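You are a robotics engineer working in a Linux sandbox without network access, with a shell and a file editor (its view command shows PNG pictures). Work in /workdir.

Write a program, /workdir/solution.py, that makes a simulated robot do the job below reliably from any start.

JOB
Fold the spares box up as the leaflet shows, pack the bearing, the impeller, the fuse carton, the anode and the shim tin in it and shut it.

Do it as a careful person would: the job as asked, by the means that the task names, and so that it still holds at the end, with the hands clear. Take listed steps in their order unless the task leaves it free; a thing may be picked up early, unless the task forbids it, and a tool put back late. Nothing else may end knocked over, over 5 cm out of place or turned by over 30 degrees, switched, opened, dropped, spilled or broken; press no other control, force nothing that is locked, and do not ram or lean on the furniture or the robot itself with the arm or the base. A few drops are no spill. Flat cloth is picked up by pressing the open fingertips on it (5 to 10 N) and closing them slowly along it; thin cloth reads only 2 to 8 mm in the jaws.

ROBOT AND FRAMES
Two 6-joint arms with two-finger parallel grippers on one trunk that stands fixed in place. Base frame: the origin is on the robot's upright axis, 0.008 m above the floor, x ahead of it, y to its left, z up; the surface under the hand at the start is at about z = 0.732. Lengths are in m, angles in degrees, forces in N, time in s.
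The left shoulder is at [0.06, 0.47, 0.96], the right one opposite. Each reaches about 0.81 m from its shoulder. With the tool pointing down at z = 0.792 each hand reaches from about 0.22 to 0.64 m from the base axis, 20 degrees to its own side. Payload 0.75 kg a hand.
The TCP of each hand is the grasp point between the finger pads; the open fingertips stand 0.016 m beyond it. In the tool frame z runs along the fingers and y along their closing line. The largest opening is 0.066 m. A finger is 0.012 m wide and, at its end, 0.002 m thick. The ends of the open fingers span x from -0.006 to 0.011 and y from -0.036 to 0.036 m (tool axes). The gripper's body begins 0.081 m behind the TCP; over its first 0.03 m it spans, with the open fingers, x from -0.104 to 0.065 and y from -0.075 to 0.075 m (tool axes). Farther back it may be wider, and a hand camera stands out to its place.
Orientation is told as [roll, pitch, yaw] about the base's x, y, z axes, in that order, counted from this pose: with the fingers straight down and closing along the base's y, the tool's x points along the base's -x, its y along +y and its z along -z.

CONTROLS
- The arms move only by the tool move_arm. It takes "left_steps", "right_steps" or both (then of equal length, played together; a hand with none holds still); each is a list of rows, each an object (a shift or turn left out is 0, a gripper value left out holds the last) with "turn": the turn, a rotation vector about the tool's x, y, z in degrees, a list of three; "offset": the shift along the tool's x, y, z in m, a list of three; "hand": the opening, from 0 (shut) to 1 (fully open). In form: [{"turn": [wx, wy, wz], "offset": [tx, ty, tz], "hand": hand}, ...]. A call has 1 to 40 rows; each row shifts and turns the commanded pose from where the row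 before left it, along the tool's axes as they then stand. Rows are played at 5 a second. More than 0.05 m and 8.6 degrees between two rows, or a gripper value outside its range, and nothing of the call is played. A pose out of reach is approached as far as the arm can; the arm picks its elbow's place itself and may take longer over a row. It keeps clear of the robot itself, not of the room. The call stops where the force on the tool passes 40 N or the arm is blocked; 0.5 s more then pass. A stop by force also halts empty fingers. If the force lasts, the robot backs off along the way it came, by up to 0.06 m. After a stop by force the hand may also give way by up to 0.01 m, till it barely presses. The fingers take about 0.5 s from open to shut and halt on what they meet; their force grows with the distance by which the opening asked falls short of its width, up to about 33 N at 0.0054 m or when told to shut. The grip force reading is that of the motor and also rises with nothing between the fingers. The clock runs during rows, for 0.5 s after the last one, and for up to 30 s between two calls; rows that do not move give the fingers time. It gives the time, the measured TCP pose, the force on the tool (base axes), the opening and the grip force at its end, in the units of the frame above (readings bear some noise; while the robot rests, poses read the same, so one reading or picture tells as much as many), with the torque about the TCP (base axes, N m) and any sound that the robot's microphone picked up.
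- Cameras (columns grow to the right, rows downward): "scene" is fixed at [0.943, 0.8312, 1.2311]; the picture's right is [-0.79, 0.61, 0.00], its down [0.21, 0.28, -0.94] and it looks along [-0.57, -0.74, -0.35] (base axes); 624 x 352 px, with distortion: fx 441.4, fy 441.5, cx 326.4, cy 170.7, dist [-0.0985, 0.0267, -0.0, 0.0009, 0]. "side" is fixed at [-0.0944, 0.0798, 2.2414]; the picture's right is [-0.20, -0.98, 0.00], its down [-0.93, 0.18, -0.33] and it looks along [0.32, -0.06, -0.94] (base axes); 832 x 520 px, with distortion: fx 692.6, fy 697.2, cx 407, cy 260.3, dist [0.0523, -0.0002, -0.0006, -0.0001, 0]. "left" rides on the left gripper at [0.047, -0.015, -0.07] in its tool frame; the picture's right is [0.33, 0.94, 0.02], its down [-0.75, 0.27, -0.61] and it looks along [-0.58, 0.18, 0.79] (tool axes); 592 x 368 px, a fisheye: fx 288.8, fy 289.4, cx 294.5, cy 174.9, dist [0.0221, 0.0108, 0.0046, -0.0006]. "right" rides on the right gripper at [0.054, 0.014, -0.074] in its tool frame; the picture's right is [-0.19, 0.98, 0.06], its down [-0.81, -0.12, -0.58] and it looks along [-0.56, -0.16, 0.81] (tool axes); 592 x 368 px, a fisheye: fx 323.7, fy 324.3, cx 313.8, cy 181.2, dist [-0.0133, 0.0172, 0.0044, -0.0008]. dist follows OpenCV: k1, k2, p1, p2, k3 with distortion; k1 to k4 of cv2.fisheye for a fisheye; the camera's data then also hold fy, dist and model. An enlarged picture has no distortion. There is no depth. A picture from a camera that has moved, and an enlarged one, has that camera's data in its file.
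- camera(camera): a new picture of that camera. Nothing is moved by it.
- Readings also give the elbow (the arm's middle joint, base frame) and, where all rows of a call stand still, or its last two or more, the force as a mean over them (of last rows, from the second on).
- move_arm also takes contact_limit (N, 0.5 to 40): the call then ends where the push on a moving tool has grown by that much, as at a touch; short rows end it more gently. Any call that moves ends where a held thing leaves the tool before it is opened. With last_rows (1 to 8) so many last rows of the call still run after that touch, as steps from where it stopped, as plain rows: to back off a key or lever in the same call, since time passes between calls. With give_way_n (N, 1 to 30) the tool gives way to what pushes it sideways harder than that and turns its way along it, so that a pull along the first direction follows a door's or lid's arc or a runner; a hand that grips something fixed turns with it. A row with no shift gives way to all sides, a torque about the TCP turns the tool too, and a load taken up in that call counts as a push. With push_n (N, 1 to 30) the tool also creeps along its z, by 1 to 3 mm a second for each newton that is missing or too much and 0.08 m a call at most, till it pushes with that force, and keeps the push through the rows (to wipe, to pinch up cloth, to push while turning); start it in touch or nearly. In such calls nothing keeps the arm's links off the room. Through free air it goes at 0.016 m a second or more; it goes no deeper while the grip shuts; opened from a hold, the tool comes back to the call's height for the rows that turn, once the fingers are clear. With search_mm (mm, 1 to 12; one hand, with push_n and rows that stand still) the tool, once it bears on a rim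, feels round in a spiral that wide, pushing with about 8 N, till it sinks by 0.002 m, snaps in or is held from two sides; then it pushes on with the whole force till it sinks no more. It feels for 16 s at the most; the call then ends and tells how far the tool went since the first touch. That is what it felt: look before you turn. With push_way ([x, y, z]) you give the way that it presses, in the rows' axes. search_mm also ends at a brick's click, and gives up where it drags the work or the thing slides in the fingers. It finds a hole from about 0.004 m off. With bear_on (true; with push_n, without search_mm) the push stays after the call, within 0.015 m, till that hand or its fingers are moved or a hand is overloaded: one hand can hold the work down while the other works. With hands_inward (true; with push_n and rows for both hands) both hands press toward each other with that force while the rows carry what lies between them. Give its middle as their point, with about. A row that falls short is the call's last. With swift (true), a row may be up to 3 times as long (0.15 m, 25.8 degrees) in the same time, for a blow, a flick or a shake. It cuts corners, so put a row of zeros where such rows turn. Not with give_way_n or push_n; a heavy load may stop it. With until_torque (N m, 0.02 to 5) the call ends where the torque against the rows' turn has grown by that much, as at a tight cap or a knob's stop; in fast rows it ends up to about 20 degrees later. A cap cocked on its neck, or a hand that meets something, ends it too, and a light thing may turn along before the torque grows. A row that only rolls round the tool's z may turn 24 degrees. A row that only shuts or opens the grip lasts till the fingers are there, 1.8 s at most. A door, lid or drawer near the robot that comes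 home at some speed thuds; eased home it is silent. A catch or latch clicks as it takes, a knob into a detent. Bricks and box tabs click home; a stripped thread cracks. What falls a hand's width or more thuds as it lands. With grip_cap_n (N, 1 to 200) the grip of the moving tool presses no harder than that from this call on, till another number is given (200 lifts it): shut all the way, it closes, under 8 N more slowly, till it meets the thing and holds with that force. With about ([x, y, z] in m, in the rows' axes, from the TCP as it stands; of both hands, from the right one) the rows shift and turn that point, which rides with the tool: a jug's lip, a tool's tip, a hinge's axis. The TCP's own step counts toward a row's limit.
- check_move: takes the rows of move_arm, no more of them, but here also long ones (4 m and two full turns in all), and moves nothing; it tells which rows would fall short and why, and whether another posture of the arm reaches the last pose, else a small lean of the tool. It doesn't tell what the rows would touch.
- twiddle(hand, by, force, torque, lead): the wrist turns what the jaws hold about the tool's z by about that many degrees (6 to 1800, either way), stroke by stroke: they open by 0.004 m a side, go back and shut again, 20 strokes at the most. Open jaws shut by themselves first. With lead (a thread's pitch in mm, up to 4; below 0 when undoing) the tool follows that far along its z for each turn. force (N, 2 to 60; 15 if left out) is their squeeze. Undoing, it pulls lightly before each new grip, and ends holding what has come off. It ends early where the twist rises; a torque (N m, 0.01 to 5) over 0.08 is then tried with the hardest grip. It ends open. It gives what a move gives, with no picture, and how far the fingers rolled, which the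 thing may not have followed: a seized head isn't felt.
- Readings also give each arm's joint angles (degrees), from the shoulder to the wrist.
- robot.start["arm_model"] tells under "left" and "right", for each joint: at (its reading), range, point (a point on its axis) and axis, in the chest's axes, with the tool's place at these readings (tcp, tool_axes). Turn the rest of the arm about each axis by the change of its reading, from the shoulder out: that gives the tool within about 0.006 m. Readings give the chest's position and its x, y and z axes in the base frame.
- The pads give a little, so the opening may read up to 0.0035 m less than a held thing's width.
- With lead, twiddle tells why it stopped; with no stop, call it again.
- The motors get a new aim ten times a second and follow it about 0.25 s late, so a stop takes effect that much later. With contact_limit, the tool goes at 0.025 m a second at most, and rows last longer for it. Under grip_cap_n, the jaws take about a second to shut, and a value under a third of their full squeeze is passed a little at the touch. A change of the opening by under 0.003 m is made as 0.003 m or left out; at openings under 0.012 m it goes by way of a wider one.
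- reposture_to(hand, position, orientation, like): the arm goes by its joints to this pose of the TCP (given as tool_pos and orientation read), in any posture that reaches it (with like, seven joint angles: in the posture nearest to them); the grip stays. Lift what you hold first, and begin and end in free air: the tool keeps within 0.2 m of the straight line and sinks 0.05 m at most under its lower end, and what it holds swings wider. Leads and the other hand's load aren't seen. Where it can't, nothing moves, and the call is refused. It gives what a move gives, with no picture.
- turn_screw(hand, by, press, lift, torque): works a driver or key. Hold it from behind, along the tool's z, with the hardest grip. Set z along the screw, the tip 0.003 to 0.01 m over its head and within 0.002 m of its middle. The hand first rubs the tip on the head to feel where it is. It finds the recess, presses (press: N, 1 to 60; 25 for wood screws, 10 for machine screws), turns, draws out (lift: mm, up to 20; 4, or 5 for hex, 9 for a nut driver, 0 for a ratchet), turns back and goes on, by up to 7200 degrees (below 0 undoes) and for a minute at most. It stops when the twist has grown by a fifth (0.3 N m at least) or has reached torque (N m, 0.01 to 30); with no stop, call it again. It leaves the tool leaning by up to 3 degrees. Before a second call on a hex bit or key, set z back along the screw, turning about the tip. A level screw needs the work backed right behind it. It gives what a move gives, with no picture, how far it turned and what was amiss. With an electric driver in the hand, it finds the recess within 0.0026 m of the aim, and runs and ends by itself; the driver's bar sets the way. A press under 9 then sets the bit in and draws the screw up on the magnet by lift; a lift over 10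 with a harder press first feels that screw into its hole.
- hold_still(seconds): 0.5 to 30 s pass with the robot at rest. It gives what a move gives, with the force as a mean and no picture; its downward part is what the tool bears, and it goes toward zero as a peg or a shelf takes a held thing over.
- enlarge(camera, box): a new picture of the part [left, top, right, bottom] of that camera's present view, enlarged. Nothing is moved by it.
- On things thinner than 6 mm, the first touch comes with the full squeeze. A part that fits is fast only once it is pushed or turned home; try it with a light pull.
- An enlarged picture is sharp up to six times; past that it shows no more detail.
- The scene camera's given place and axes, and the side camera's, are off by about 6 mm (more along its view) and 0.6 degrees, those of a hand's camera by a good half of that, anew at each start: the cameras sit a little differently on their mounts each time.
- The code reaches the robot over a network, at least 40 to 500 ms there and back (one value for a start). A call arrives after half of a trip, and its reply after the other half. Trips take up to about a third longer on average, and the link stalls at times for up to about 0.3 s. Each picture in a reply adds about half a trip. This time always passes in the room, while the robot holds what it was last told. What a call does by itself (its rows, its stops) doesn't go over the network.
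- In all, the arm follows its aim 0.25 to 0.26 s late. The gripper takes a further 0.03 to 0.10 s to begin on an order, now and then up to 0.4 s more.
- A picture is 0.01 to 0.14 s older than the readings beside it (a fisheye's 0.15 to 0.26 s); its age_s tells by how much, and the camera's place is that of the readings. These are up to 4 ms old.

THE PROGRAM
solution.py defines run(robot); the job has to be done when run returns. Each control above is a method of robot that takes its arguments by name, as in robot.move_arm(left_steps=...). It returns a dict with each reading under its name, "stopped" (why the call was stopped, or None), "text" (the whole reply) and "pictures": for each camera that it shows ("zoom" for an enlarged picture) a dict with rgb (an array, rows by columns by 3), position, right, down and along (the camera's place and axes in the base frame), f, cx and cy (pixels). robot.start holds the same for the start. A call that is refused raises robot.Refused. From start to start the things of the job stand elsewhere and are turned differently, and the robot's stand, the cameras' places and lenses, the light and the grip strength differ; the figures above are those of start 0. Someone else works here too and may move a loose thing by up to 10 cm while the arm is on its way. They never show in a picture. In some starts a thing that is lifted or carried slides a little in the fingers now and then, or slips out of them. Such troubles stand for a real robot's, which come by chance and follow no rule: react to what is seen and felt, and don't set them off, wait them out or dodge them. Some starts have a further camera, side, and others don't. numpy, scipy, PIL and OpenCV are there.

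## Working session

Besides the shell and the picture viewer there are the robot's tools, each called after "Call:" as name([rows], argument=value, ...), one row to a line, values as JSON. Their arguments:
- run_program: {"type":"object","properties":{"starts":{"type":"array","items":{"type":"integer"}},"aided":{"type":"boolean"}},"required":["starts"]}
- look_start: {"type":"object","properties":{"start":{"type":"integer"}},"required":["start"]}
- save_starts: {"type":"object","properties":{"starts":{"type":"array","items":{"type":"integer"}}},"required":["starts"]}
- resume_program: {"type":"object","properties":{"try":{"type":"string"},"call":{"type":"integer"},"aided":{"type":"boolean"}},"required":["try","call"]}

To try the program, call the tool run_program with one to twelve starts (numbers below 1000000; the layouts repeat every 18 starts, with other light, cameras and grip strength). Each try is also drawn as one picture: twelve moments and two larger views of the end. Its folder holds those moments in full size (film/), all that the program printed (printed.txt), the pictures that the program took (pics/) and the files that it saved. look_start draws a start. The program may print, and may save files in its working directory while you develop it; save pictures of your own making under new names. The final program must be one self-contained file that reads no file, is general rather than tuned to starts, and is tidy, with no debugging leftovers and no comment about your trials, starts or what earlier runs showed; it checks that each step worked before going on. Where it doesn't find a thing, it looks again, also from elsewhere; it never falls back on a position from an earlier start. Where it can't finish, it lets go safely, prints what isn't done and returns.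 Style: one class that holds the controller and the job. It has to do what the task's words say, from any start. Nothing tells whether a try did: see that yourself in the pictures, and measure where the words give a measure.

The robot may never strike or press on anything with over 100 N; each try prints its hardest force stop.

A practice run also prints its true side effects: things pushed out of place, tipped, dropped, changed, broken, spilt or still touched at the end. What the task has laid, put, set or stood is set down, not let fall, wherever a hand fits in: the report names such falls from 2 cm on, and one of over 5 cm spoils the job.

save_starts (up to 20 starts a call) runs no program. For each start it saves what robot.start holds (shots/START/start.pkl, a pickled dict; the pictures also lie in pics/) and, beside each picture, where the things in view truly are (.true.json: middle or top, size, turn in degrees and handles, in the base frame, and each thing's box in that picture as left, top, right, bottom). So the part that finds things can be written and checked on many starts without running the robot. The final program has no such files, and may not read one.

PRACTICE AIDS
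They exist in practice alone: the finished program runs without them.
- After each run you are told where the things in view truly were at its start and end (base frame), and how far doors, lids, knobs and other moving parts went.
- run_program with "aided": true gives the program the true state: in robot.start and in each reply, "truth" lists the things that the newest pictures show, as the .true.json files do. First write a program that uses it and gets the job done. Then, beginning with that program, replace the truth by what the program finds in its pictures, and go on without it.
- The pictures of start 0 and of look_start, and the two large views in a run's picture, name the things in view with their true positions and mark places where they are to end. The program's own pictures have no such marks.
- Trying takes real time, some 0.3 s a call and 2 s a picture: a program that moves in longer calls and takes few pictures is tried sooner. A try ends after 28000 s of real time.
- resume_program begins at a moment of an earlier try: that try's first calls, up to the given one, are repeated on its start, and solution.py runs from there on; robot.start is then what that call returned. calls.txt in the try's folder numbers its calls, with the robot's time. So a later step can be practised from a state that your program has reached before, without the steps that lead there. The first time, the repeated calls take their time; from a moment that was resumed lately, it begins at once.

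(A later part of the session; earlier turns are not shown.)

```bash
cd /workdir && grep -n "    def " src/e_job.py && cat src/a_head.py
```

```text
3:    def gaps(self, boxes, points=None):
10:    def passing_gaps(self, boxes, points=None):
17:    def overlaps(self, boxes):
21:    def off_leaflet(self, boxes):
27:    def route(self, move):
32:    def stroke_costs(self, boxes, stage):
38:    def place_costs(self, boxes, stage, gap):
49:    def best_place(self, stage, gap):
62:    def set_aside(self, name, box):
74:    def make_room(self, stage, gap=35):
93:    def begin(self, panel, *others):
98:    def fetch_blank(self):
105:    def drag(self, move):
117:    def carry(self, move):
143:    def hold(self, hand, paths, force=22):
155:    def take_wall(self, move=np.eye(4)):
163:    def take_sheet(self, hand=LEFT):
166:    def feel_height(self, hand, path, expected):
175:    def load_offset(self, hand, panel, force):
180:    def lift_edge(self, hand, panel, upright, limits):
201:    def prise(self, panel, least):
216:    def fold_side(self, g):
237:    def fold_ear(self, g, hand):
256:    def raise_front_wall(self):
270:    def roll_front_wall(self):
290:    def latch_tabs(self, path, openings):
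298:    def rock_wall(self, on):
304:    def seat_tabs(self):
312:    def lock_front_wall(self):
322:    def raise_back_wall(self):
352:    def open_lid(self):
355:    def look_at_lid(self, expected):
358:    def fold_wing(self, g):
384:    def fold_flap(self):
400:    def lid_gap(self, reach):
405:    def bars_lid(self, name):
408:    def lays(self, shape, targets):
419:    def gape(self, place, span):
423:    def plan_transfer(self, name, targets):
448:    def lookout(self, hand, start):
455:    def follow(self, picture, name, start):
470:    def approach(self, name, targets):
495:    def leaning(self, hand, name, start):
505:    def pick_and_place(self, hand, name, span, start, end):
527:    def transfer(self, name, targets):
540:    def stow(self, name):
549:    def take_stock(self, hand, name):
561:    def pack(self, name):
575:    def lid_angle(self):
578:    def shut(self):
591:    def tip_lid(self):
601:    def tuck_flap(self, eased):
618:    def bring_lid_down(self):
635:    def let_go(self):
648:    def steps(self):
650:        def both(task, step, *hand):
665:    def attempt(self, task, step, *arguments):
680:    def report(self, task, trouble):
683:    def work(self):
"""Fold the spares box, pack the five spares in it and shut it.

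Lengths are in mm and angles in degrees, except in the calls to the robot.
Box frame: origin in the middle of the base panel, +X away from the robot, +Y toward the lid.
Hand frame: origin between the fingertips, z toward the wrist, y along the closing line.
"""
import time
from collections import namedtuple
from contextlib import suppress
from itertools import compress, product

import cv2
import numpy as np
from scipy.ndimage import map_coordinates
from scipy.optimize import least_squares
from scipy.spatial import cKDTree
from scipy.spatial.transform import Rotation

LEFT, RIGHT = HANDS = ("left", "right")
OTHER = {LEFT: RIGHT, RIGHT: LEFT}
SIDES = {1: "far", -1: "near"}


def require(condition, complaint):
    if not condition:
        raise RuntimeError(complaint)


# ---------------------------------------------------------------- geometry

def sin(a):
    return np.sin(np.radians(a))


def cos(a):
    return np.cos(np.radians(a))


def atan2(y, x):
    return np.degrees(np.arctan2(y, x))


def norm(v):
    return np.linalg.norm(v, axis=-1)


def unit(v):
    return v / (norm(v)[..., None] + 1e-12)


def at(x=0, y=0, z=0):
    place = np.stack(np.broadcast_arrays(x, y, z), -1)
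    frame = np.zeros(place.shape[:-1] + (4, 4)) + np.eye(4)
    frame[..., :3, 3] = place
    return frame


def turn(axis, angle):
    frame = np.zeros(np.shape(angle) + (4, 4)) + np.eye(4)
    i, j = (axis + 1) % 3, (axis + 2) % 3
    frame[..., i, i] = frame[..., j, j] = cos(angle)
    frame[..., j, i] = sin(angle)
    frame[..., i, j] = -sin(angle)
    return frame


def rx(angle):
    return turn(0, angle)


def ry(angle):
    return turn(1, angle)


def rz(angle):
    return turn(2, angle)


def inv(frame):
    return np.linalg.inv(frame)


def apply(frame, points):
    """Points (n, 3) of one frame or of many, in the parent frame."""
    return np.asarray(points, float) @ np.swapaxes(frame[..., :3, :3], -1, -2) + frame[..., None, :3, 3]


def from_vector(v):
    frame = at(*v[:3])
    frame[:3, :3] = Rotation.from_rotvec(v[3:], degrees=True).as_matrix()
    return frame


def to_vector(frame):
    spin = Rotation.from_matrix(frame[..., :3, :3]).as_rotvec(degrees=True)
    return np.concatenate([frame[..., :3, 3], spin], -1)


def yaw(frame):
    return atan2(frame[..., 1, 0], frame[..., 0, 0])


def tool(x, y, z, lean_x=0, lean_y=0, heading=0, finger=0):
    """Hand pose with the point `finger` of its closing line at x, y, z and the wrist leaning toward +X, +Y."""
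    return at(x, y, z) @ rx(np.negative(lean_y)) @ ry(lean_x) @ rz(heading) @ at(0, np.negative(finger), 0)


def beyond(points, low, high):
    """Signed distance of points from a block."""
    out = np.maximum(low - points, points - high)
    return norm(np.maximum(out, 0)) + np.minimum(out.max(-1), 0)


# ---------------------------------------------------------------- the arms

SHOULDER = {LEFT: (60, 470, 960), RIGHT: (60, -470, 960)}
UPPER_ARM, FOREARM, WRIST_TO_TCP = (59.55, 0, 300), 300, 199.74
JOINT_SIGN = {LEFT: np.array([-1, 1, 1, -1, 1, -1]), RIGHT: np.ones(6)}
# The lower bounds of elbow and wrist keep the arm off its singular postures.
JOINT_LOW, JOINT_HIGH = np.array([-170, -100, 24, -170, 12, -170]), np.array([170, 64, 162, 170, 123, 170])
UTMOST = -22  # margin to those bounds beyond which a pose is not even tried
TCP_TO_HAND = at(4, 0, 16) @ ry(180)
JAWS = 66
SHOULDER_STIFFNESS = 5200  # N mm a degree
PLATE = np.array([[-400, -700, 0], [170, 700, 833]])  # the robot's own mounting plate
TURRET = 112, 1050  # radius and top of what each arm stands on
HOME = {LEFT: at(300, 400, 1010), RIGHT: at(300, -400, 1010)}
# Balls (x, y, z, radius) round one finger, and round the rest of the hand.
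FINGER_BALLS = np.array([(0, 1, 4, 4), (2, 5, 18, 8), (4, 10, 35, 12), (7, 14, 60, 17)])
HAND_BALLS = np.array([(x, y, 101, 9) for x in (-7, 15) for y in (-66, 66)]
                      + [(4, y, 111, 20) for y in (-55, -28, 0, 28, 55)]
                      + [(4, 0, 141, 33), (4, 0, 181, 30), (86, 0, 121, 32), (49, 0, 131, 22)])
FOREARM_BALLS = np.array([(0, 0, z, 33) for z in range(FOREARM, 0, -50)])
LOAD_BALLS = np.array([(x, y, 5, 14) for x in (-16, 16) for y in (-16, 16)])
TIP_CORNERS = [(-3.5, 34.7 * g, 0) for g in SIDES]  # the corners of the open fingers that stand out in their pictures
FINGER_HULL = np.array([(-5, -1, -1), (6, -1, -1), (-5, 2, -1), (6, 2, -1), (-12, 3, 50), (-12, 25, 50),
                        (24, 3, 50), (24, 25, 50), (-20, 4, 72), (-20, 28, 72), (28, 4, 72), (28, 28, 72)])


def links(hand, q):
    """Frames of the elbow, the wrist and the hand for joint angles (..., 6)."""
    q = np.moveaxis(q, -1, 0)
    elbow = at(*SHOULDER[hand]) @ rz(q[0]) @ ry(q[1]) @ at(*UPPER_ARM) @ ry(q[2])
    wrist = elbow @ at(z=FOREARM) @ rz(q[3])
    return elbow, wrist, wrist @ ry(q[4]) @ rz(q[5]) @ at(z=WRIST_TO_TCP) @ TCP_TO_HAND


def forward(hand, q):
    return links(hand, q)[2]


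def joints(hand, pose):
    """Joint angles for hand poses; out of reach, the elbow's goes on below its range."""
    flange = pose @ inv(at(z=WRIST_TO_TCP) @ TCP_TO_HAND)
    x, y, z = np.moveaxis(flange[..., :3, 3] - SHOULDER[hand], -1, 0)
    upper, crank = np.hypot(UPPER_ARM[0], UPPER_ARM[2]), atan2(UPPER_ARM[0], UPPER_ARM[2])
    c = (x * x + y * y + z * z - upper ** 2 - FOREARM ** 2) / (2 * upper * FOREARM)
    bend = np.degrees(np.arccos(np.clip(c, -1, 1)))
    waist = atan2(y, x)
    shoulder = atan2(np.hypot(x, y), z) - atan2(FOREARM * sin(bend), upper + FOREARM * cos(bend)) - crank
    m = ry(-shoulder - bend - crank) @ rz(-waist) @ flange
    return np.stack([waist, shoulder, bend + crank - 60 * np.maximum(c - 1, 0),
                     atan2(m[..., 1, 2], m[..., 0, 2]), np.degrees(np.arccos(np.clip(m[..., 2, 2], -1, 1))),
                     atan2(m[..., 2, 1], -m[..., 2, 0])], -1)


def lag(hand, q, way):
    """How far gravity and friction leave each joint from its command, after it has moved that way."""
    elbow, wrist, pose = links(hand, q)
    outward = np.array([cos(q[0]), sin(q[0]), 0]) / 1000
    e, w, g = elbow[:3, 3], wrist[:3, 3], apply(pose, [(24, 0, 113)])[0]
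    masses = [(.545, e), (.73, e + .625 * (w - e)), (.705, g)]
    at_shoulder, at_elbow = (9.81 * sum(m * (p - o) @ outward for m, p in masses) for o in (SHOULDER[hand], e))
    at_wrist = np.cross(g - w, [0, 0, -.0069])
    middle = [0, .35 + .152 * at_shoulder, .09 * at_elbow,
              1.3 * wrist[:3, 2] @ at_wrist, .4 * wrist[:3, 1] @ at_wrist, 0]
    return middle - way * [.16, .64 + .074 * at_shoulder, .33 + .06 * at_elbow, .22, .3, .22]


def balls(hand, q, opening, loaded=False):
    """Centres and radii of balls round the fingers (the first eight), the hand, the forearm and a held spare."""
    elbow, _, pose = links(hand, q)
    finger = FINGER_BALLS + [0, opening / 2, 0, 0]
    lens = [(-52, 15 if hand == RIGHT else -15, 102, 22)]
    groups = [(pose, np.vstack([finger, finger * [1, -1, 1, 1], HAND_BALLS, lens])), (elbow, FOREARM_BALLS)]
    if loaded:
        groups.append((at(*np.moveaxis(pose[..., :3, 3], -1, 0)), LOAD_BALLS))
    return (np.concatenate([apply(frame, group[:, :3]) for frame, group in groups], -2),
            np.concatenate([group[:, 3] for _, group in groups]))


# ---------------------------------------------------------------- the blank

def mirrored(half):
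    return half + [(-x, y) for x, y in half[::-1]]


def blank_panels():
    """name: parent, its crease (x, y, direction in which the panel leaves it), convex pieces of its outline."""
    tab = [(35.5, -180), (71, -180), (71, -184.8), (69, -187.4), (37.2, -187.4), (35.5, -184.8)]
    panels = {
        "base": (None, (0, 0, 0), [mirrored([(96.6, -81.8), (96.6, 81.7)])]),
        "front wall": ("base", (0, -81.8, -90), [mirrored([(98.1, -131.7), (98.1, -81.8)])]),
        "wall top": ("front wall", (0, -130.6, -90), [mirrored([(94.2, -137.4), (94.2, -130.6)])]),
        "inner wall": ("wall top", (0, -137.4, -90),
                       [mirrored([(90.8, -184.8), (93.6, -137.4)]), tab, [(-x, y) for x, y in tab]]),
        "back wall": ("base", (0, 81.7, 90), [mirrored([(96.7, 81.7), (96.7, 131.7)])]),
        "lid": ("back wall", (0, 130.9, 90), [mirrored([(93, 130.9), (93, 284.8)])]),
        "flap": ("lid", (0, 283.8, 90), [mirrored([(87, 283.8), (75.4, 324)])])}
    for g, name in SIDES.items():
        def flip(outline):
            return [[(g * x, y) for x, y in outline]]
        side, outward = name + " side", 90 - 90 * g
        panels[side] = ("base", (g * 96.6, 0, outward), flip([(96.6, -79), (145.2, -79), (145.2, 79), (96.6, 79)]))
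        panels[name + " front ear"] = (side, (0, -78.2, -90), flip(
            [(100, -138.2), (133.3, -138.2), (143.3, -119), (143.3, -78.2), (100, -78.2)]))
        panels[name + " back ear"] = (side, (0, 78.3, 90), flip(
            [(100, 78.3), (143.3, 78.3), (143.3, 115.3), (133.3, 134.8), (100, 134.8)]))
        panels[name + " wing"] = ("lid", (g * 92, 0, outward), flip(
            [(92, 137.5), (100.5, 139), (108.5, 144.4), (117, 154), (125, 166.5), (132.6, 182), (132.6, 261), (92, 277)]))
    return panels


PANELS = blank_panels()
CREASE = {name: at(x, y) @ rz(a) for name, (_, (x, y, a), _) in PANELS.items()}
FROM_CREASE = {name: inv(frame) for name, frame in CREASE.items()}
PIECES = [(name, np.array([(x, y, z) for z in (-1.5, 1.5) for x, y in outline]))
          for name, (_, _, outlines) in PANELS.items() for outline in outlines]
FRONT_FOLDED = {"front wall": 89.5, "wall top": 88, "inner wall": 91, "far side": 89, "near side": 89,
                "far front ear": 90, "near front ear": 90}
AJAR = {"back wall": 56, "lid": 30}  # where a lid that was brought over springs back to
SHUT = {"lid": 91, "back wall": 88, "flap": 88}
LEAFLET_SIZE, LEAFLET_LEAN = (420, 300), 30  # its frame lies in the middle of its foot, with x into it
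REAR_STAND, RIB_DEPTH = np.array([(185, -230, -20), (500, 320, 280)]), 75


def panel_frames(angles):
    """For each panel, the frame that takes its points from the flat blank to the folded box."""
    frames = {}
    for name, (parent, _, _) in PANELS.items():
        frames[name] = frames.get(parent, np.eye(4))
        if angles.get(name):
            frames[name] = frames[name] @ CREASE[name] @ ry(-angles[name]) @ FROM_CREASE[name]
    return frames


def prisms(frame, angles):
    frames = panel_frames(angles)
    return [apply(frame @ frames[name], corners) for name, corners in PIECES]


def rim(corners):
    """Short stretches (n, 2, 3) along the edges of both faces of a prism."""
    lines = [np.linspace(a, b, 2 + int(norm(b - a) / 3)) for face in np.split(corners, 2)
             for a, b in zip(face, np.roll(face, 1, 0))]
    return np.vstack([np.stack([line[:-1], line[1:]], 1) for line in lines])


STRETCHES = np.vstack([rim(corners) for _, corners in PIECES])
STRETCH_PANEL = np.concatenate([[list(PANELS).index(name)] * len(rim(corners)) for name, corners in PIECES])
TAB_SLOTS = np.vstack([rim(np.array([(g * x, y, z) for z in (-1.5, 1.5) for x, y in
                                     ((35, -77), (72, -77), (72, -72.5), (35, -72.5))])) for g in SIDES])


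def stretches(frame, angles, which=slice(None)):
    return apply((frame @ np.array(list(panel_frames(angles).values())))[STRETCH_PANEL[which]], STRETCHES[which])


def box_distance(points, angles, pieces=PIECES):
    """Distance of points (box frame) from the nearest panel."""
    frames = panel_frames(angles)
    return np.min([beyond(apply(inv(frames[name]), points), corners.min(0), corners.max(0))
                   for name, corners in pieces], 0)


# ---------------------------------------------------------------- the hand cameras

def project(picture, points):
    x, y, z = np.moveaxis(points, -1, 0)
    k, r = picture["dist"], np.hypot(x, y) + 1e-9
    t = np.minimum(np.arctan2(r, z), 1.7)
    s = t * (1 + k[0] * t ** 2 + k[1] * t ** 4 + k[2] * t ** 6 + k[3] * t ** 8) / r
    return np.stack([picture["cx"] + picture["f"] * x * s, picture["cy"] + picture["fy"] * y * s], -1)


def sample(picture, image, points):
    """Values of an image at points of its camera's frame; 0 outside it."""
    columns, rows = np.moveaxis(project(picture, points), -1, 0)
    return map_coordinates(image.astype("f4"), [rows, columns], order=1)


def rays(picture, pixels):
    if not len(pixels):
        return np.zeros((0, 3))
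    matrix = np.array([[picture["f"], 0, picture["cx"]], [0, picture["fy"], picture["cy"]], [0, 0, 1]])
    flat = cv2.fisheye.undistortPoints(np.array(pixels, float)[:, None], matrix, np.array(picture["dist"], float))
    return unit(np.c_[flat[:, 0], np.ones(len(flat))])


def outside(sights, solids):
    """Angle (radians) by which each ray passes outside the outline of convex prisms; negative inside."""
    nearest = np.full(len(sights), np.inf)
    for size in {len(corners) for corners in solids}:
        corners = unit(np.array([c for c in solids if len(c) == size]))
        ring = np.arange(size // 2)
        ahead = np.roll(ring, 1)
        planes = unit(np.cross(corners[:, np.r_[ring, ring + size // 2, ring]],
                               corners[:, np.r_[ahead, ahead + size // 2, ring + size // 2]]))
        planes = np.concatenate([planes, -planes], 1)
        reach = (planes @ np.swapaxes(corners, 1, 2)).max(2)
        bounding = np.argsort(reach, 1)[:, :size // 2 + 2, None]
        gaps = np.take_along_axis(planes, bounding, 1) @ sights.T - np.take_along_axis(reach[..., None], bounding, 1)
        nearest = np.minimum(nearest, gaps.max(1).min(0))
    return nearest


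def trace(picture, mask, signal):
    """Rays (n, 2, 3) to where a signal falls most steeply near the pixels of a mask, and the ways in which it falls."""
    rows, columns = np.argwhere(mask)[::3].T
    across = unit(np.stack([cv2.Sobel(signal, -1, i, 1 - i, ksize=5)[rows, columns] for i in (1, 0)], -1))
    samples = np.c_[columns, rows][:, None] + np.arange(-3, 3.01, .25)[:, None] * across[:, None]
    profile = map_coordinates(signal, [samples[..., 1], samples[..., 0]], mode="nearest")
    steepest = samples[np.arange(len(samples)), np.gradient(profile, axis=1).argmax(1)]
    sights = rays(picture, steepest)
    return np.stack([sights, unit(rays(picture, steepest - across) - sights)], 1)


def match_edges(picture, view, angles, gate):
    """Pair both sets of a picture's edge points with stretches of the box's outlines that are near and face the same way."""
    ends, pixel, solids = stretches(view, angles), 1 / picture["f"], prisms(view, angles)
    level = {name: abs(frame[2, 2]) for name, frame in panel_frames(angles).items()}
    weights, pairs = np.repeat([1, (gate + 4) * pixel / .6], 3), []
    for edges, most in zip(picture["edges"], (2, .6)):
        index = np.tile(np.flatnonzero(np.array(list(level.values()))[STRETCH_PANEL] < most), 2)
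        sights, outward = unit(ends[index].mean(1)), unit(np.cross(ends[index, 0], ends[index, 1]))
        outward[len(index) // 2:] *= -1
        own = [solid for solid, (name, _) in zip(solids, PIECES) if level[name] < most]
        bare = outside(sights + 2 * pixel * outward, own) > 1.8 * pixel
        distance, nearest = cKDTree(np.c_[sights, outward][bare] * weights).query(edges.reshape(-1, 6) * weights)
        close = distance < (gate + 4) * pixel
        pairs.append((edges[close, 0], index[bare][nearest[close]]))
    return [np.concatenate(part) for part in zip(*pairs)]


def along(edges, ends, f):
    """Which edge points lie within three pixels of one of these stretches and run its way."""
    distance, nearest = cKDTree(unit(ends.mean(1))).query(edges[:, 0])
    across = unit(np.cross(ends[nearest, 0], ends[nearest, 1]))
    return (distance * f < 3) & (np.abs((across * edges[:, 1]).sum(1)) > .85)


def fit_outline(pictures, model, spread, gates=(30, 12, 4, 2)):
    """Fit parameters, expected within `spread` of 0, for which model(x) gives the box's views and fold angles."""
    x = np.zeros(len(spread))
    for gate in gates:
        views, angles = model(x)
        pairs = [match_edges(picture, view, angles, gate) for picture, view in zip(pictures, views)]

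        def misses(v):
            views, angles = model(v)
            parts = []
            for picture, view, (sights, which) in zip(pictures, views, pairs):
                ends = stretches(view, angles, which)
                miss = picture["f"] * (sights * unit(np.cross(ends[:, 0], ends[:, 1]))).sum(1) / (gate / 3)
                parts.append(np.sign(miss) * np.sqrt(np.log1p(miss ** 2)))
            return np.concatenate([v / spread * max(gate / 6, 1), *parts])

        fit = least_squares(misses, x, x_scale=spread, max_nfev=10, ftol=1e-3)
        x = fit.x
    return x, fit.jac[len(x):], fit.fun[len(x):]


def on_plane(camera, sights, height):
    """Where rays meet a level plane."""
    way = sights @ camera[:3, :3].T
    return camera[:3, 3] + way * ((camera[2, 3] - height) / np.maximum(-way[:, 2], .02))[:, None]


def grow(mask, size):
    return cv2.dilate(mask.astype("u1"), cv2.getStructuringElement(cv2.MORPH_ELLIPSE, (size, size))) > 0


def shrink(mask, size):
    return ~grow(~mask, size)
```

```bash
cd /workdir && sed -n 395,695p src/e_job.py
```

```text
        self.look_at_lid({"flap": 53})
        require(self.angles["flap"] > 38, "the flap has not stayed in")

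    # ------------------------------------------------------------ packing and shutting

    def lid_gap(self, reach):
        """How clear a spare with these extents keeps of the wings, the back ears and the flap of the shut box."""
        far, near = (89 + 41 * cos(np.clip(self.angles[name + " wing"], 92, 104)) for name in SIDES.values())
        return ((far, 76, near, 67) - reach[..., ::len(COMPASS) // 4]).min(-1)

    def bars_lid(self, name):
        return self.shapes[name].height > HEADROOM or self.lid_gap(extents(self.shapes[name], self.packed[name])) < 0

    def lays(self, shape, targets):
        """The ways to lay a spare at these places, shifted clear of walls and packed spares, with their gaps and shifts."""
        shifts = np.mgrid[-15:16:3, -15:16:3].reshape(2, -1)
        laid = at(*shifts)[:, None] @ (targets[:, None] @ COMPASS).reshape(-1, 4, 4)
        reach, distances = extents(shape, laid), norm(shifts.T)
        gaps = np.where(in_box(laid), self.lid_gap(reach), 99)
        for name, place in self.packed.items():
            gaps = np.minimum(gaps, -(reach + np.roll(extents(self.shapes[name], place), len(COMPASS) // 2)).min(-1))
        best = (gaps.clip(max=8.5) - .15 * distances[:, None]).argmax(0), np.arange(gaps.shape[1])
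        return laid[best], gaps[best], distances[best[0]]

    def gape(self, place, span):
        """How wide the jaws open to take a spare; less so in the box, where the walls are near."""
        return min(span + (14 if in_box(inv(self.box) @ place) else 26), JAWS)

    def plan_transfer(self, name, targets):
        """The merit, hand, width, grasp and last pose with which a spare is best taken to one of these places."""
        (length, width, height, period, _), place = self.shapes[name], self.spares.pop(name)
        above, plans = at(z=np.array([8, 60])), []
        for hand, pitch, span in product(HANDS, PITCHES, {length} if height > HEADROOM else {width, length}):
            squares = range(90 * (span > width), 360, period)
            headings, skews, rolls = np.array(list(product(squares, (0, 8, -8, 16, -16), (0, 8, -8, 16, -16)))).T
            starts = inv(self.box) @ place @ grasp(headings + skews, pitch, rolls)
            if self.joint_room(hand, self.postures(hand, self.box @ starts)).max() < -60 and plans:
                continue
            rooms = self.margins(hand, above @ starts[:, None], self.box, self.gape(place, span), off_box=True)
            tips = [in_box(starts @ at(0, g * (span / 2 + 3))) for g in SIDES]
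            rooms = np.interp(rooms, [-500, 2, 12, 25], [-1500, 2, 12, 12.2]) - 50 * (tips[0] != tips[1])
            rooms -= .6 * np.abs(rolls) + .6 * np.abs(skews) * (period > 20)
            nearest_first = np.argsort(norm((self.box @ targets)[:, :3, 3] - SHOULDER[hand]))
            laid, gaps, shifts = self.lays(self.shapes[name], targets[nearest_first])
            ends = laid @ grasp(squares[0], pitch)
            fits = np.minimum(self.margins(hand, above @ ends[:, None], self.box, span + 6, off_box=True), gaps - 2)
            fits = np.interp(fits, [-500, -2, 5, 25], [-1500, -3, 7.5, 8])
            fits -= 4.5 * (np.arange(len(ends)) // len(COMPASS)) + .3 * shifts
            merit = rooms.max() + fits.max() - abs(pitch) / 8 - 12 * (span > width)
            plans.append((merit, hand, span, starts[rooms.argmax()], ends[fits.argmax()]))
        self.spares[name] = place
        return max(plans, key=lambda plan: plan[0])

    def lookout(self, hand, start):
        """A pose short of a grasp, tilted if need be, from which the camera looks down on the spare."""
        poses = at(z=12) @ start @ ry([0, 14, -14]) @ at(z=70)
        heights = (poses @ self.lenses[hand]["seat"])[:, 2, 3]
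        merits = np.minimum(self.merits(hand, poses[:, None], self.box, off_box=True), (heights - 100) / 3)
        return poses[merits.clip(max=0).argmax()]

    def follow(self, picture, name, start):
        """The grasp corrected by what a picture shows of the spare, or None if that is no longer there."""
        place, shape = self.spares.pop(name), self.shapes[name]
        if not self.spot([picture], name, place) or self.shapes[name][:3] != shape[:3]:
            return None
        if shape.height > LYING and is_near(self.spares[name][:3, 3], place):  # a tall shape is better measured from afar
            self.spares[name] = place
        shift, own = inv(place) @ self.spares[name], inv(self.box) @ place
        angle = ((yaw(shift) + shape.period / 2) % shape.period - shape.period / 2) * (shape.period > 20)
        if norm(shift[:3, 3]) > 10 or abs(angle) > 10:
            return None
        if self.camera(picture)[2, 3] - self.box[2, 3] < 80:  # too flat a view to measure by
            return start
        return own @ at(*shift[:3, 3]) @ rz(angle) @ inv(own) @ start

    def approach(self, name, targets):
        """Bring the open jaws just over a spare, following it if it is moved meanwhile; gives the plan that then holds."""
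        place, missed = self.box, []
        for _ in range(5):
            require(name in self.spares or self.seek([name], place), f"the {name} is not to be seen")
            _, hand, span, start, end = self.plan_transfer(name, targets)
            self.park(OTHER[hand])
            self.travel(hand, self.lookout(hand, start))
            place, picture = self.spares[name], self.label(self.snap(hand))
            for other, known in self.spares.items():
                if other != name and norm((known - place)[:2, 3]) < 180:
                    self.spot([picture], other, known)
            start = self.follow(picture, name, start)
            if start is not None:
                place = self.spares[name]
                self.go(hand, at(z=self.shapes[name].height + 6) @ start, self.gape(place, span), step=20, grip_cap_n=200)
                closer = self.follow(self.label(self.snap(hand)), name, start)
                if closer is not None:
                    return hand, span, closer, end
                if any(norm((place - earlier)[:2, 3]) < 6 for earlier in missed):
                    return hand, span, start, end  # it has not moved; the hand's shadow hides it
                missed.append(place)
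            self.rise(hand, 75)
        raise RuntimeError(f"the {name} does not stay in sight")

    def leaning(self, hand, name, start):
        """A grasp tilted about the closing line, in the nearest place that has room for that."""
        shifts = np.mgrid[-150:151:15, -150:151:15].reshape(2, -1)
        ends = (at(*shifts, 2)[:, None] @ start @ at(z=7) @ ry([-45, 45]) @ at(z=-7)).reshape(-1, 4, 4)
        middles = (self.box @ ends)[:, :3, 3]
        room = np.min([box_distance(ends[:, :3, 3], self.angles, PIECES[1:]), self.scene_distance(middles),
                       self.spare_distance(middles, name), 50 * self.on_top(middles, 50)], 0) - 38
        room = np.minimum(room, self.margins(hand, at(z=np.array([0, 72])) @ ends[:, None], self.box, off_box=True))
        return ends[(room - norm((ends - start)[:, :3, 3]) / 20).argmax()]

    def pick_and_place(self, hand, name, span, start, end):
        start = at(*(self.aimed(hand) - self.reached(hand))[:2, 3]) @ start
        self.spares.pop(name, None)
        try:
            self.go(hand, start)
            self.go(hand, at(z=np.clip((start - self.reached(hand))[2, 3], -8, 0)) @ start)
            width = self.grip(hand, 0, SQUEEZE[name])
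            require(span - 16 < width < span + 9, f"the {name} is not in the jaws")
            self.load = name
            self.go(hand, at(z=32) @ start)
            self.travel(hand, at(z=72) @ end, None)
            self.go(hand, [at(z=12) @ end, at(z=-2) @ end])
            require(self.opening(hand) > width - 12, f"the {name} has slipped out")
        except RuntimeError:
            self.upset.add(name)
            self.let_go()
            self.seek([name], self.box @ self.aimed(hand))
            raise
        self.load, self.spares[name] = None, at(*(self.box @ end @ at(z=7))[:2, 3], self.box[2, 3])
        self.grip(hand, self.opening(hand) + 9)
        self.go(hand, [end @ at(z=12), at(z=65) @ end], step=20)

    def transfer(self, name, targets):
        """Take a spare to one of these places of the box frame; gives the hand that did it."""
        hand, span, start, end = self.approach(name, targets)
        if self.shapes[name].height > HEADROOM:  # it has landed on its edge; set down leaning, it sinks onto its face
            start = at(z=self.shapes[name].height / 2 - 12) @ start
            self.spares.pop(name, None)
            self.pick_and_place(hand, name, span, start, self.leaning(hand, name, start))
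            self.shapes[name] = SPARES[name][0]
            hand, span, start, end = self.approach(name, targets)
            require(self.shapes[name].height <= HEADROOM, f"the {name} still stands on its edge")
        self.pick_and_place(hand, name, span, start, end)
        return hand

    def stow(self, name):
        """Lay a spare in a free place of the box; gives the hand that did it."""
        taken = [norm((SLOTS - place)[:, :2, 3]).argmin() for place in self.packed.values()]
        count = len(SLOTS) - (SPARES[name][0].length > 54)  # the last one, in the middle, is tight for a long spare
        targets = SLOTS[[slot for slot in range(count) if slot not in taken] or [-1]]
        if name in self.spares and self.plan_transfer(name, targets)[0] < -10:
            self.set_aside(name, self.box)  # no grasp that reaches it where it lies has room in the box
        return self.transfer(name, targets)

    def take_stock(self, hand, name):
        """See that a spare is in the box, and note how everything in there now lies."""
        pictures = self.look(hand)
        require(self.spot(pictures, name, self.spares[name]) or self.seek([name], self.box), f"the {name} is not to be seen")
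        for other, place in self.packed.items():
            self.spot(pictures, other, self.box @ place)
        for each, place in list(self.spares.items()):
            self.packed.pop(each, None)
            if in_box(inv(self.box) @ place):
                self.packed[each] = inv(self.box) @ self.spares.pop(each)
        require(name in self.packed, f"the {name} is not in the box")

    def pack(self, name):
        """Pack a spare, and lay anew any that would keep the lid from going down."""
        self.let_go()
        for each in SPARES:
            if each in self.spares and in_box(inv(self.box) @ self.spares[each]):  # left there by a move that broke off
                self.take_stock(RIGHT, each)
        if not self.packed or self.gaps(self.box).min(initial=99) < 45:
            self.make_room("lid", gap=75)
        for each in [name, *list(SPARES)[:list(SPARES).index(name) + 1]]:
            if each in self.packed and self.bars_lid(each):
                self.spares[each] = self.box @ self.packed.pop(each)
            if each not in self.packed:
                self.take_stock(self.stow(each), each)

    def lid_angle(self):
        return self.angles["back wall"] + self.angles["lid"]

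    def shut(self):
        if self.lid_angle() < 168:
            self.begin("lid", "back wall", "flap")
            self.seat_tabs()  # carrying the box by its front wall draws them up a little
            self.tip_lid()
            self.bring_lid_down()
        above, on = self.choose(RIGHT, LID_PAT)
        self.travel(RIGHT, above)
        self.go(RIGHT, on)
        self.rise(RIGHT, 110)
        self.look(RIGHT, SHUT)
        require(self.lid_angle() > 177.5, "the lid has not stayed down")

    def tip_lid(self):
        """The left hand brings the lid over the box and stays there, while the right one keeps the box from sliding."""
        push, back = self.choose(LEFT, lid_push(), 30), self.choose(RIGHT, BACKSTOP)
        self.travel(RIGHT, back[0])
        self.go(RIGHT, back[1])
        self.travel(LEFT, push[0], 0)
        self.angles.update(AJAR)
        self.go(LEFT, push[1:], np.interp(LID_PUSH[1:, 0], [30, 70], [0, JAWS]), grip_cap_n=200)
        self.go(RIGHT, back[0], step=20)

    def tuck_flap(self, eased):
        """One try, in which the left hand eases off to that pose, so that the flap clears the front wall."""
        paths, openings = flap_tuck()
        path = self.choose(RIGHT, paths, 45)
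        self.travel(RIGHT, path[0], openings[0])
        try:
            self.go(RIGHT, path[1:6], openings[1:6], step=5, grip_cap_n=200)
            self.go(LEFT, eased)
            for rows in (slice(6, 9), slice(9, None)):  # the hand has to get all the way down before the jaws open
                self.go(RIGHT, path[rows], openings[rows], step=5)
        except RuntimeError as trouble:
            self.report("tuck in the flap", trouble)
            self.grip(RIGHT, JAWS)
        self.rise(RIGHT, 150)
        self.look(RIGHT, SHUT)
        return self.lid_angle() > 168

    def bring_lid_down(self):
        """The left hand stays till the flap is in: a lid that springs back from far down catches its wings on the ears."""
        self.busy, self.angles["back wall"] = LEFT, 90
        try:
            self.look(RIGHT, {"flap": self.angles["flap"], "lid": 58})
            require(self.lid_angle() > 130, "the lid has not come over")
            eased = at(0, 4) @ self.aimed(LEFT)
            require(any(self.tuck_flap(eased) for _ in range(4)), "the flap has not gone in")
        except RuntimeError:
            self.angles.update(AJAR)
            raise
        finally:
            self.busy = None
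            self.go(LEFT, at(0, [20, 110], [40, 70]) @ self.aimed(LEFT))

    # ------------------------------------------------------------ the job

    def let_go(self):
        """Set down a spare that is held, open both hands and take them out of the box."""
        self.busy, load, self.load = None, self.load, None
        for hand in HANDS:
            self.set_press(hand, 0)
            squeezing = self.reply[hand + "_grip_force"] > 2
            if load and squeezing and 15 < self.opening(hand) < 60:
                with suppress(RuntimeError):
                    self.go(hand, at(z=5 - self.aimed(hand)[2, 3]) @ self.aimed(hand), contact_limit=18)
            if load or squeezing or self.opening(hand) < 22:
                self.grip(hand, self.opening(hand) + 24)
            self.rise(hand, 75)

    def steps(self):
        """What is to be done, and how."""
        def both(task, step, *hand):
            return [(task.format(name), step, g, *hand) for g, name in SIDES.items()]

        return [("find the blank", self.fetch_blank),
                *both("fold up the {} side", self.fold_side),
                *both("fold in the {} front ear", self.fold_ear, RIGHT),
                ("raise the front wall", self.raise_front_wall),
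                ("roll the front wall over and lock its tabs", self.lock_front_wall),
                *both("fold in the {} back ear", self.fold_ear, LEFT),
                ("raise the back wall", self.raise_back_wall),
                *both("fold in the {} wing", self.fold_wing),
                ("fold in the flap", self.fold_flap),
                *[("pack the " + name, self.pack, name) for name in SPARES],
                ("shut the lid", self.shut)]

    def attempt(self, task, step, *arguments):
        """Try a step a few times, looking at the box anew after each failure."""
        for retry in range(5):
            try:
                if retry:
                    self.let_go()
                if retry and self.surveyed:
                    self.look(LEFT if "lid" in self.loose else RIGHT)
                self.loose = []
                step(*arguments)
                return True
            except (RuntimeError, self.robot.Refused) as trouble:
                self.report(task, trouble)
        return False

    def report(self, task, trouble):
        print(f"A try to {task} failed: {trouble}")

    def work(self):
        steps = self.steps()
        while steps and self.attempt(*steps[0]):
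            steps.pop(0)
        self.attempt("let go", self.let_go)
        for hand in RIGHT, LEFT:
            self.attempt(f"park the {hand} hand", self.park, hand)
        print("Not done: " + "; ".join(step[0] for step in steps) if steps else "The box is packed and shut.")


def run(robot):
    SparesBox(robot).work()
```

```bash
cd /workdir && grep -n "PITCHES" -r src; grep -n "def grasp" -A32 src/a_strokes.py; cat /tmp/t9.py; cat dev/wrap.py; cat dev/full.py
```

```text
src/a_strokes.py:264:PITCHES = np.array([0, 12, -12, 24, -24, 35, -35, 45, -45, 53, -53])
src/e_job.py:427:        for hand, pitch, span in product(HANDS, PITCHES, {length} if height > HEADROOM else {width, length}):
304:def grasp(heading, pitch, roll=0):
305-    """Hand pose in the frame of a spare, whose origin lies under its middle, with x along its length.
306-
307-    At the flattest pitch, which serves the edge of the arm's reach, the fingertips keep higher and end at the middle.
308-    """
309-    height, depth = (15, 0) if abs(pitch) > 45 else (12, 7 - np.abs(roll) / 2.5)
310-    return at(z=height) @ rz(heading) @ ry(pitch) @ rx(roll) @ at(z=-depth)
311-
312-
import sys; sys.path.insert(0,'/workdir/dev')
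from wrap import *
s=load(129,500006,'s15'); s.tt0=s.tt
class X(Exception): pass
def transfer(name,targets):
    m,hand,span,start,end=s.plan_transfer(name,targets)
    lo=s.lookout(hand,start)
    q=s.postures(hand,s.box@start); ql=s.postures(hand,s.box@lo)
    print(' merit %.0f'%m,hand,span,'q',q-s.zero[hand],'room %.0f'%s.joint_room(hand,q),'| lookout',ql-s.zero[hand],'%.0f'%s.joint_room(hand,ql))
s.transfer=transfer
print(s.spares['anode'][:3,3],yaw(s.spares['anode']),(s.corr@at(777,-229,751))[:3,3])
for k,(x,y,a) in [(0,(777,-229,-60)),(1,(783,-223,-72)),(0,(783,-223,-72)),(2,(783,-223,-72)),(1,(783,-223,-85)),(1,(783,-223,-40)),(1,(783,-223,0)),(1,(783,-223,40)),(1,(800,-240,-72)),(0,(815,-240,-72))]:
    s.shapes['anode']=SPARES['anode'][k]; p=s.corr@at(x,y,0)@rz(a); p[2,3]=s.box[2,3]-1.5; s.spares['anode']=p
    print(k,x,y,a,'box merit %.0f'%s.plan_transfer('anode',SLOTS[:1])[0],end='')
    s.set_aside('anode',s.box)
"""dev subclass: truth logging, checkpoints"""
import sys,pickle,time,traceback; sys.path.insert(0,'/workdir')
from main import *
import main
from PIL import Image
np.set_printoptions(suppress=True,linewidth=200,precision=1)
TN={'left side':'near side','right side':'far side','left front ear':'near front ear','right front ear':'far front ear','left back ear':'near back ear','right back ear':'far back ear','left lid wing':'near wing','right lid wing':'far wing','lid flap':'flap'}
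short=lambda n:''.join(w[0] for w in n.split()) if n not in('far wing','near wing','flap') else {'far wing':'fW','near wing':'nW','flap':'fl'}[n]
class Dev(SparesBox):
    def __init__(s,robot,resume=None):
        super().__init__(robot); s.n=0; s.true={}; s.tt={}; s.cams=robot.start['pictures']
        if resume: s.__dict__.update(pickle.load(open(resume,'rb')))
        if resume and not s.shapes: s.shapes={n:v[0] for n,v in SPARES.items()}
        s.pics=[]; s.shots=[]; s.t0=time.time(); s.logf=open('log.txt','w'); s.eat(robot.start)
    def log(s,*a): print(*a,file=s.logf,flush=True)
    def eat(s,r):
        s.fresh={}
        for t in r.get('truth') or []:
            s.tt[t['name']]=t
            if 'now' in t: n=t['name'][11:]; s.true[TN.get(n,n)]=s.fresh[TN.get(n,n)]=t['now']
    def err(s):
        t=s.tt.get('spares box')
        if t is None or s.box is None: return ''
        e=apply(inv(s.box),[1000*np.array(t['centre'])])[0]
        return f"@{e[0]:.0f},{e[1]:.0f},{e[2]:.0f},{t['yaw']-yaw(s.box):.0f}"+(f" tilt{t['tilt']}" if t['tilt'] else '')
    def call(s,name,**kw):
        old=dict(s.true); r=super().call(name,**kw); s.n+=1; s.eat(r)
        if name in('move_arm','reposture_to'):
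            h=LEFT if 'left_steps' in kw or kw.get('hand')==LEFT else RIGHT
            fs=[f.name for f in traceback.extract_stack() if f.filename.endswith(('main.py','solution.py')) and f.name not in('call','play','run','attempt','<lambda>','work','go','<genexpr>')]
            extra=[l[:150] for l in r['text'].split('\n') if not l.startswith(('left_','right_','left joints','right joints','time_s','chest','head pan','stops so far')) and l.strip() and 'stopped: None' not in l]
            ch=' '.join(f"{short(k)}{v:.0f}" for k,v in s.fresh.items() if abs(v-old.get(k,0))>=1.5)
            s.log(s.n,h[0],'/'.join(fs[-2:]),s.reached(h)[:3,3].round().astype(int),f"w{s.opening(h):.0f} N{r[h+'_grip_force']:.0f} P{-s.deflection(h)[1]/s.give(h):.0f}" if name=='move_arm' else 'w0 N0 P0',ch,s.err(),'F',np.round(r[h+'_force']).astype(int),f"e{joints(h,s.read_pose(h))[2]:.0f}",*extra)
        return r
    def load_offset(s,*a):
        v=super().load_offset(*a); s.log(f'OFF {v:.0f}'); return v
    def snap(s,h):
        p=super().snap(h); p.update(n=s.n,true=dict(s.true),tt=dict(s.tt),box=s.box,angles=dict(s.angles)); s.pics.append(p); return p
    def true_box(s):
        P=[];W=[]
        for n,p in(('back wall',(0,81.7)),('front wall',(0,-81.8)),('left side',(-96.6,0)),('right side',(96.6,0))):
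            t=s.tt.get('spares box '+n)
            if TN.get(n,n) in s.fresh: P.append(p); W.append(t['pivot'][:2])
        t=s.tt['spares box']; P=np.c_[P+[(0,0)],np.zeros(len(P)+1)]; W=1000*np.array(W+[t['centre'][:2]])
        x=least_squares(lambda x:np.r_[(apply(at(x[0],x[1])@rz(x[2]),P)[:,:2]-W).ravel(),x[2]-t['yaw']],[0,0,0]).x
        return at(x[0],x[1],s.box[2,3])@rz(x[2])
    def sync(s):
        if not s.tt: return
        s.call('hold_still',seconds=.5); s.box=getattr(s,'corr',np.eye(4))@s.true_box(); s.angles.update({k:v for k,v in s.true.items() if k in PANELS})
    def old(s,f):
        d=pickle.load(open(f,'rb')); s.box=d['B'].copy(); s.box[:3,3]*=1000; s.adrift=set(); s.n=d['n']; s.cams=d['cams']
        for h in HANDS:
            for k in('zero','aim','sent'): getattr(s,k)[h]=np.degrees(d[k][h])
            s.way[h]=d['way'][h]; s.trim[h]=np.degrees(d['trim'][h][1]); s.backlash[h]=np.zeros(6)
    def zoom(s,p=(0,50,40),half=220,cam='scene'):
        c=s.cams[cam]; P=np.array([c['right'],c['down'],c['along']])@(apply(s.box,[p])[0]-1000*np.array(c['position'])); u,v=c['cx']+c['f']*P[0]/P[2],c['cy']+c['f']*P[1]/P[2]; H,W=c['rgb'].shape[:2]; a=half/P[2]*c['f']
        s.show(s.call('enlarge',camera=cam,box=[int(max(0,u-a)),int(max(0,v-a*H/W)),int(min(W,u+a)),int(min(H,v+a*H/W))])['pictures']['zoom']['rgb'])
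    def show(s,im):
        s.shots.append(cv2.resize(im,(592,368))); sheet(s.shots,'sheet.png')
    def mark(s,name):
        pickle.dump({k:v for k,v in s.__dict__.items() if k not in('robot','pics','logf','pictures','shots')},open(name+'.pkl','wb'))
        if name=='end': pickle.dump([{k:v for k,v in p.items() if k not in('card','top','clear')} for p in s.pics],open('pics.pkl','wb'))
        s.log('MARK',name,s.n,f"t={s.reply['time_s']:.0f} real={time.time()-s.t0:.0f}")
    def report(s,task,e): s.log('FAIL',s.i,e); print(s.i,str(e)[:45]); s.zoom()
    def spare(s,n): t=s.tt[n]; return s.corr@at(*1000*np.array(t['centre'][:2]),s.box[2,3]-1.5)@rz(t['yaw'])
    def seek(s,names,*a):
        if s.tt and not hasattr(s,'corr'): s.call('hold_still',seconds=.5); s.corr=s.box@inv(s.true_box())
        n=len(s.pics); r=super().seek(names,*a); s.log('SEEK',r,len(s.pics)-n,list(s.spares)); return r
    def detect(s,p,n,sh,e):
        sc,pl=super().detect(p,n,sh,e); n,k=next((n,v.index(sh)) for n,v in SPARES.items() if sh in v)
        if sc>.55 or s.i: s.log(f"DET {n}/{k} z{s.camera(p)[2,3]-s.box[2,3]:.0f} {sc:.2f}",(inv(s.spare(n))@pl)[:2,3].round() if n in s.tt else '',f"pic{p['n']}")
        return sc,pl
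    def estimate(s,P,exp):
        P[0].update(exp=dict(exp),count=len(P)); t=time.time(); q=super().estimate(P,exp); e=to_vector(inv(s.corr@s.true_box())@s.box)[[0,1,5]].round().astype(int) if s.tt else ''
        s.log(f'{s.n} LOOK q{q:.2f} {time.time()-t:.0f}s',e,' '.join(f"{short(n)}{s.angles[n]:.0f}/{s.true.get(n,0):.0f}" for n in PANELS if n in exp or abs(s.angles[n]-s.true.get(n,s.angles[n]))>10)); return q
def drive(s,first=0,last=99):
    try:
        for s.i,(task,*step) in list(enumerate(s.steps()))[first:last]:
            if not s.attempt(task,*step): print('gave up'); return
            s.mark(f's{s.i}')
        if last>19: s.let_go(); s.park(RIGHT); s.park(LEFT); print('DONE')
    except Exception: s.log(traceback.format_exc()); print(traceback.format_exc()[-200:])
    finally: s.mark('end')
def load(run,k,name):
    """offline: state + pictures"""
    import glob,os
    d=glob.glob(f'/workdir/runs/{run:03d}_start{k}')[0]; s=Dev.__new__(Dev); s.__dict__.update(pickle.load(open(f'{d}/{name}.pkl','rb'))); s.logf=sys.stdout; s.outcomes=[{}]; s.loose=[]; s.__dict__.setdefault('stand',{h:np.eye(4) for h in HANDS})
    s.pics=pickle.load(open(d+'/pics.pkl','rb')); s.dir=d; s.table=None if run<62 else s.table; s.random=np.random.default_rng(0); s.lenses={h:s.label(next(p for p in s.pics if p['hand']==h)) for h in HANDS if any(p['hand']==h for p in s.pics)}; return s
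def overlay(s,p,box=None,angles=None):
    im=p['rgb'].copy(); view=inv(s.camera(p))@(s.box if box is None else box)
    for c in prisms(view,s.angles if angles is None else angles):
        c=c[len(c)//2:]; pts=np.linspace(c,np.roll(c,-1,0),8,axis=1).reshape(-1,3); cv2.polylines(im,[(project(p,pts)*8).astype('i4')],True,(0,0,255),1,cv2.LINE_AA,3)
    if 'edges' in p:
        for e,c in zip(p['edges'],((255,0,0),(0,255,0))):
            for u,v in project(p,e[:,0]).round().astype(int): im[max(v-1,0):v+1,max(u-1,0):u+1]=c
    if s.leaflet is not None:
        c=apply(inv(s.camera(p))@s.leaflet@ry(30),[(0,-210,0),(0,210,0),(0,210,300),(0,-210,300)]); pts=np.linspace(c,np.roll(c,-1,0),20,axis=1).reshape(-1,3); cv2.polylines(im,[(project(p,pts)*8).astype('i4')],True,(255,0,255),1,cv2.LINE_AA,3)
    return im
def sheet(ims,name='/tmp/m.png',n=3,scale=1):
    ims=[cv2.resize(i,None,fx=scale,fy=scale,interpolation=cv2.INTER_AREA) for i in ims]; ims+=[ims[0]*0]*(-len(ims)%n)
    Image.fromarray(np.vstack([np.hstack(ims[k:k+n]) for k in range(0,len(ims),n)])).save(name)
SURV={0:60,3:60,8:60,9:60,**{k:61 for k in(1,2,4,5,6,7,10,11,12)}}
def surv(k):
    s=load(SURV[k],k,'s0'); s.all=s.pics; s.pics=[p for p in s.pics if p['n']<=s.n]; return s
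def why(s,h,paths,o=JAWS,box=None):
    """per variant: worst pose and limiting term"""
    for v in paths:
        q=s.postures(h,(s.box if box is None else box)@v); g,r=balls(h,q,o); c=apply(s.stand[h],g); cm=balls(h,q-s.zero[h],o)[0]; z=c[...,2]-s.box[2,3]; rd=q-s.zero[h]
        T={'plate':beyond(cm,*PLATE)-18-r,'turret':np.maximum(norm((cm-SHOULDER[h])[...,:2])-TURRET[0],cm[...,2]-TURRET[1])-r,'top':np.where(np.arange(len(r))<8,999,z)-r,'scene':s.scene_distance(c)-r,'joint':3*np.minimum(rd-JOINT_LOW,JOINT_HIGH-rd),'other':s.gap_to_other(h,g,r)[:,None]-10,'wrap':150-np.abs(np.diff(q,axis=0))}
        T.update({n:np.maximum(norm(c[...,:2]-p[:2,3])-28,z-21)-r for n,p in s.spares.items()})
        print(' '.join(f"{k}{tuple(int(i) for i in np.unravel_index(a.argmin(),a.shape))}={a.min():.0f}" for k,a in T.items() if a.min()<8) or 'ok',end=' | ')
    print()
import sys; sys.path.insert(0,'/workdir/dev')
from wrap import *
def run(robot): drive(Dev(robot))
```

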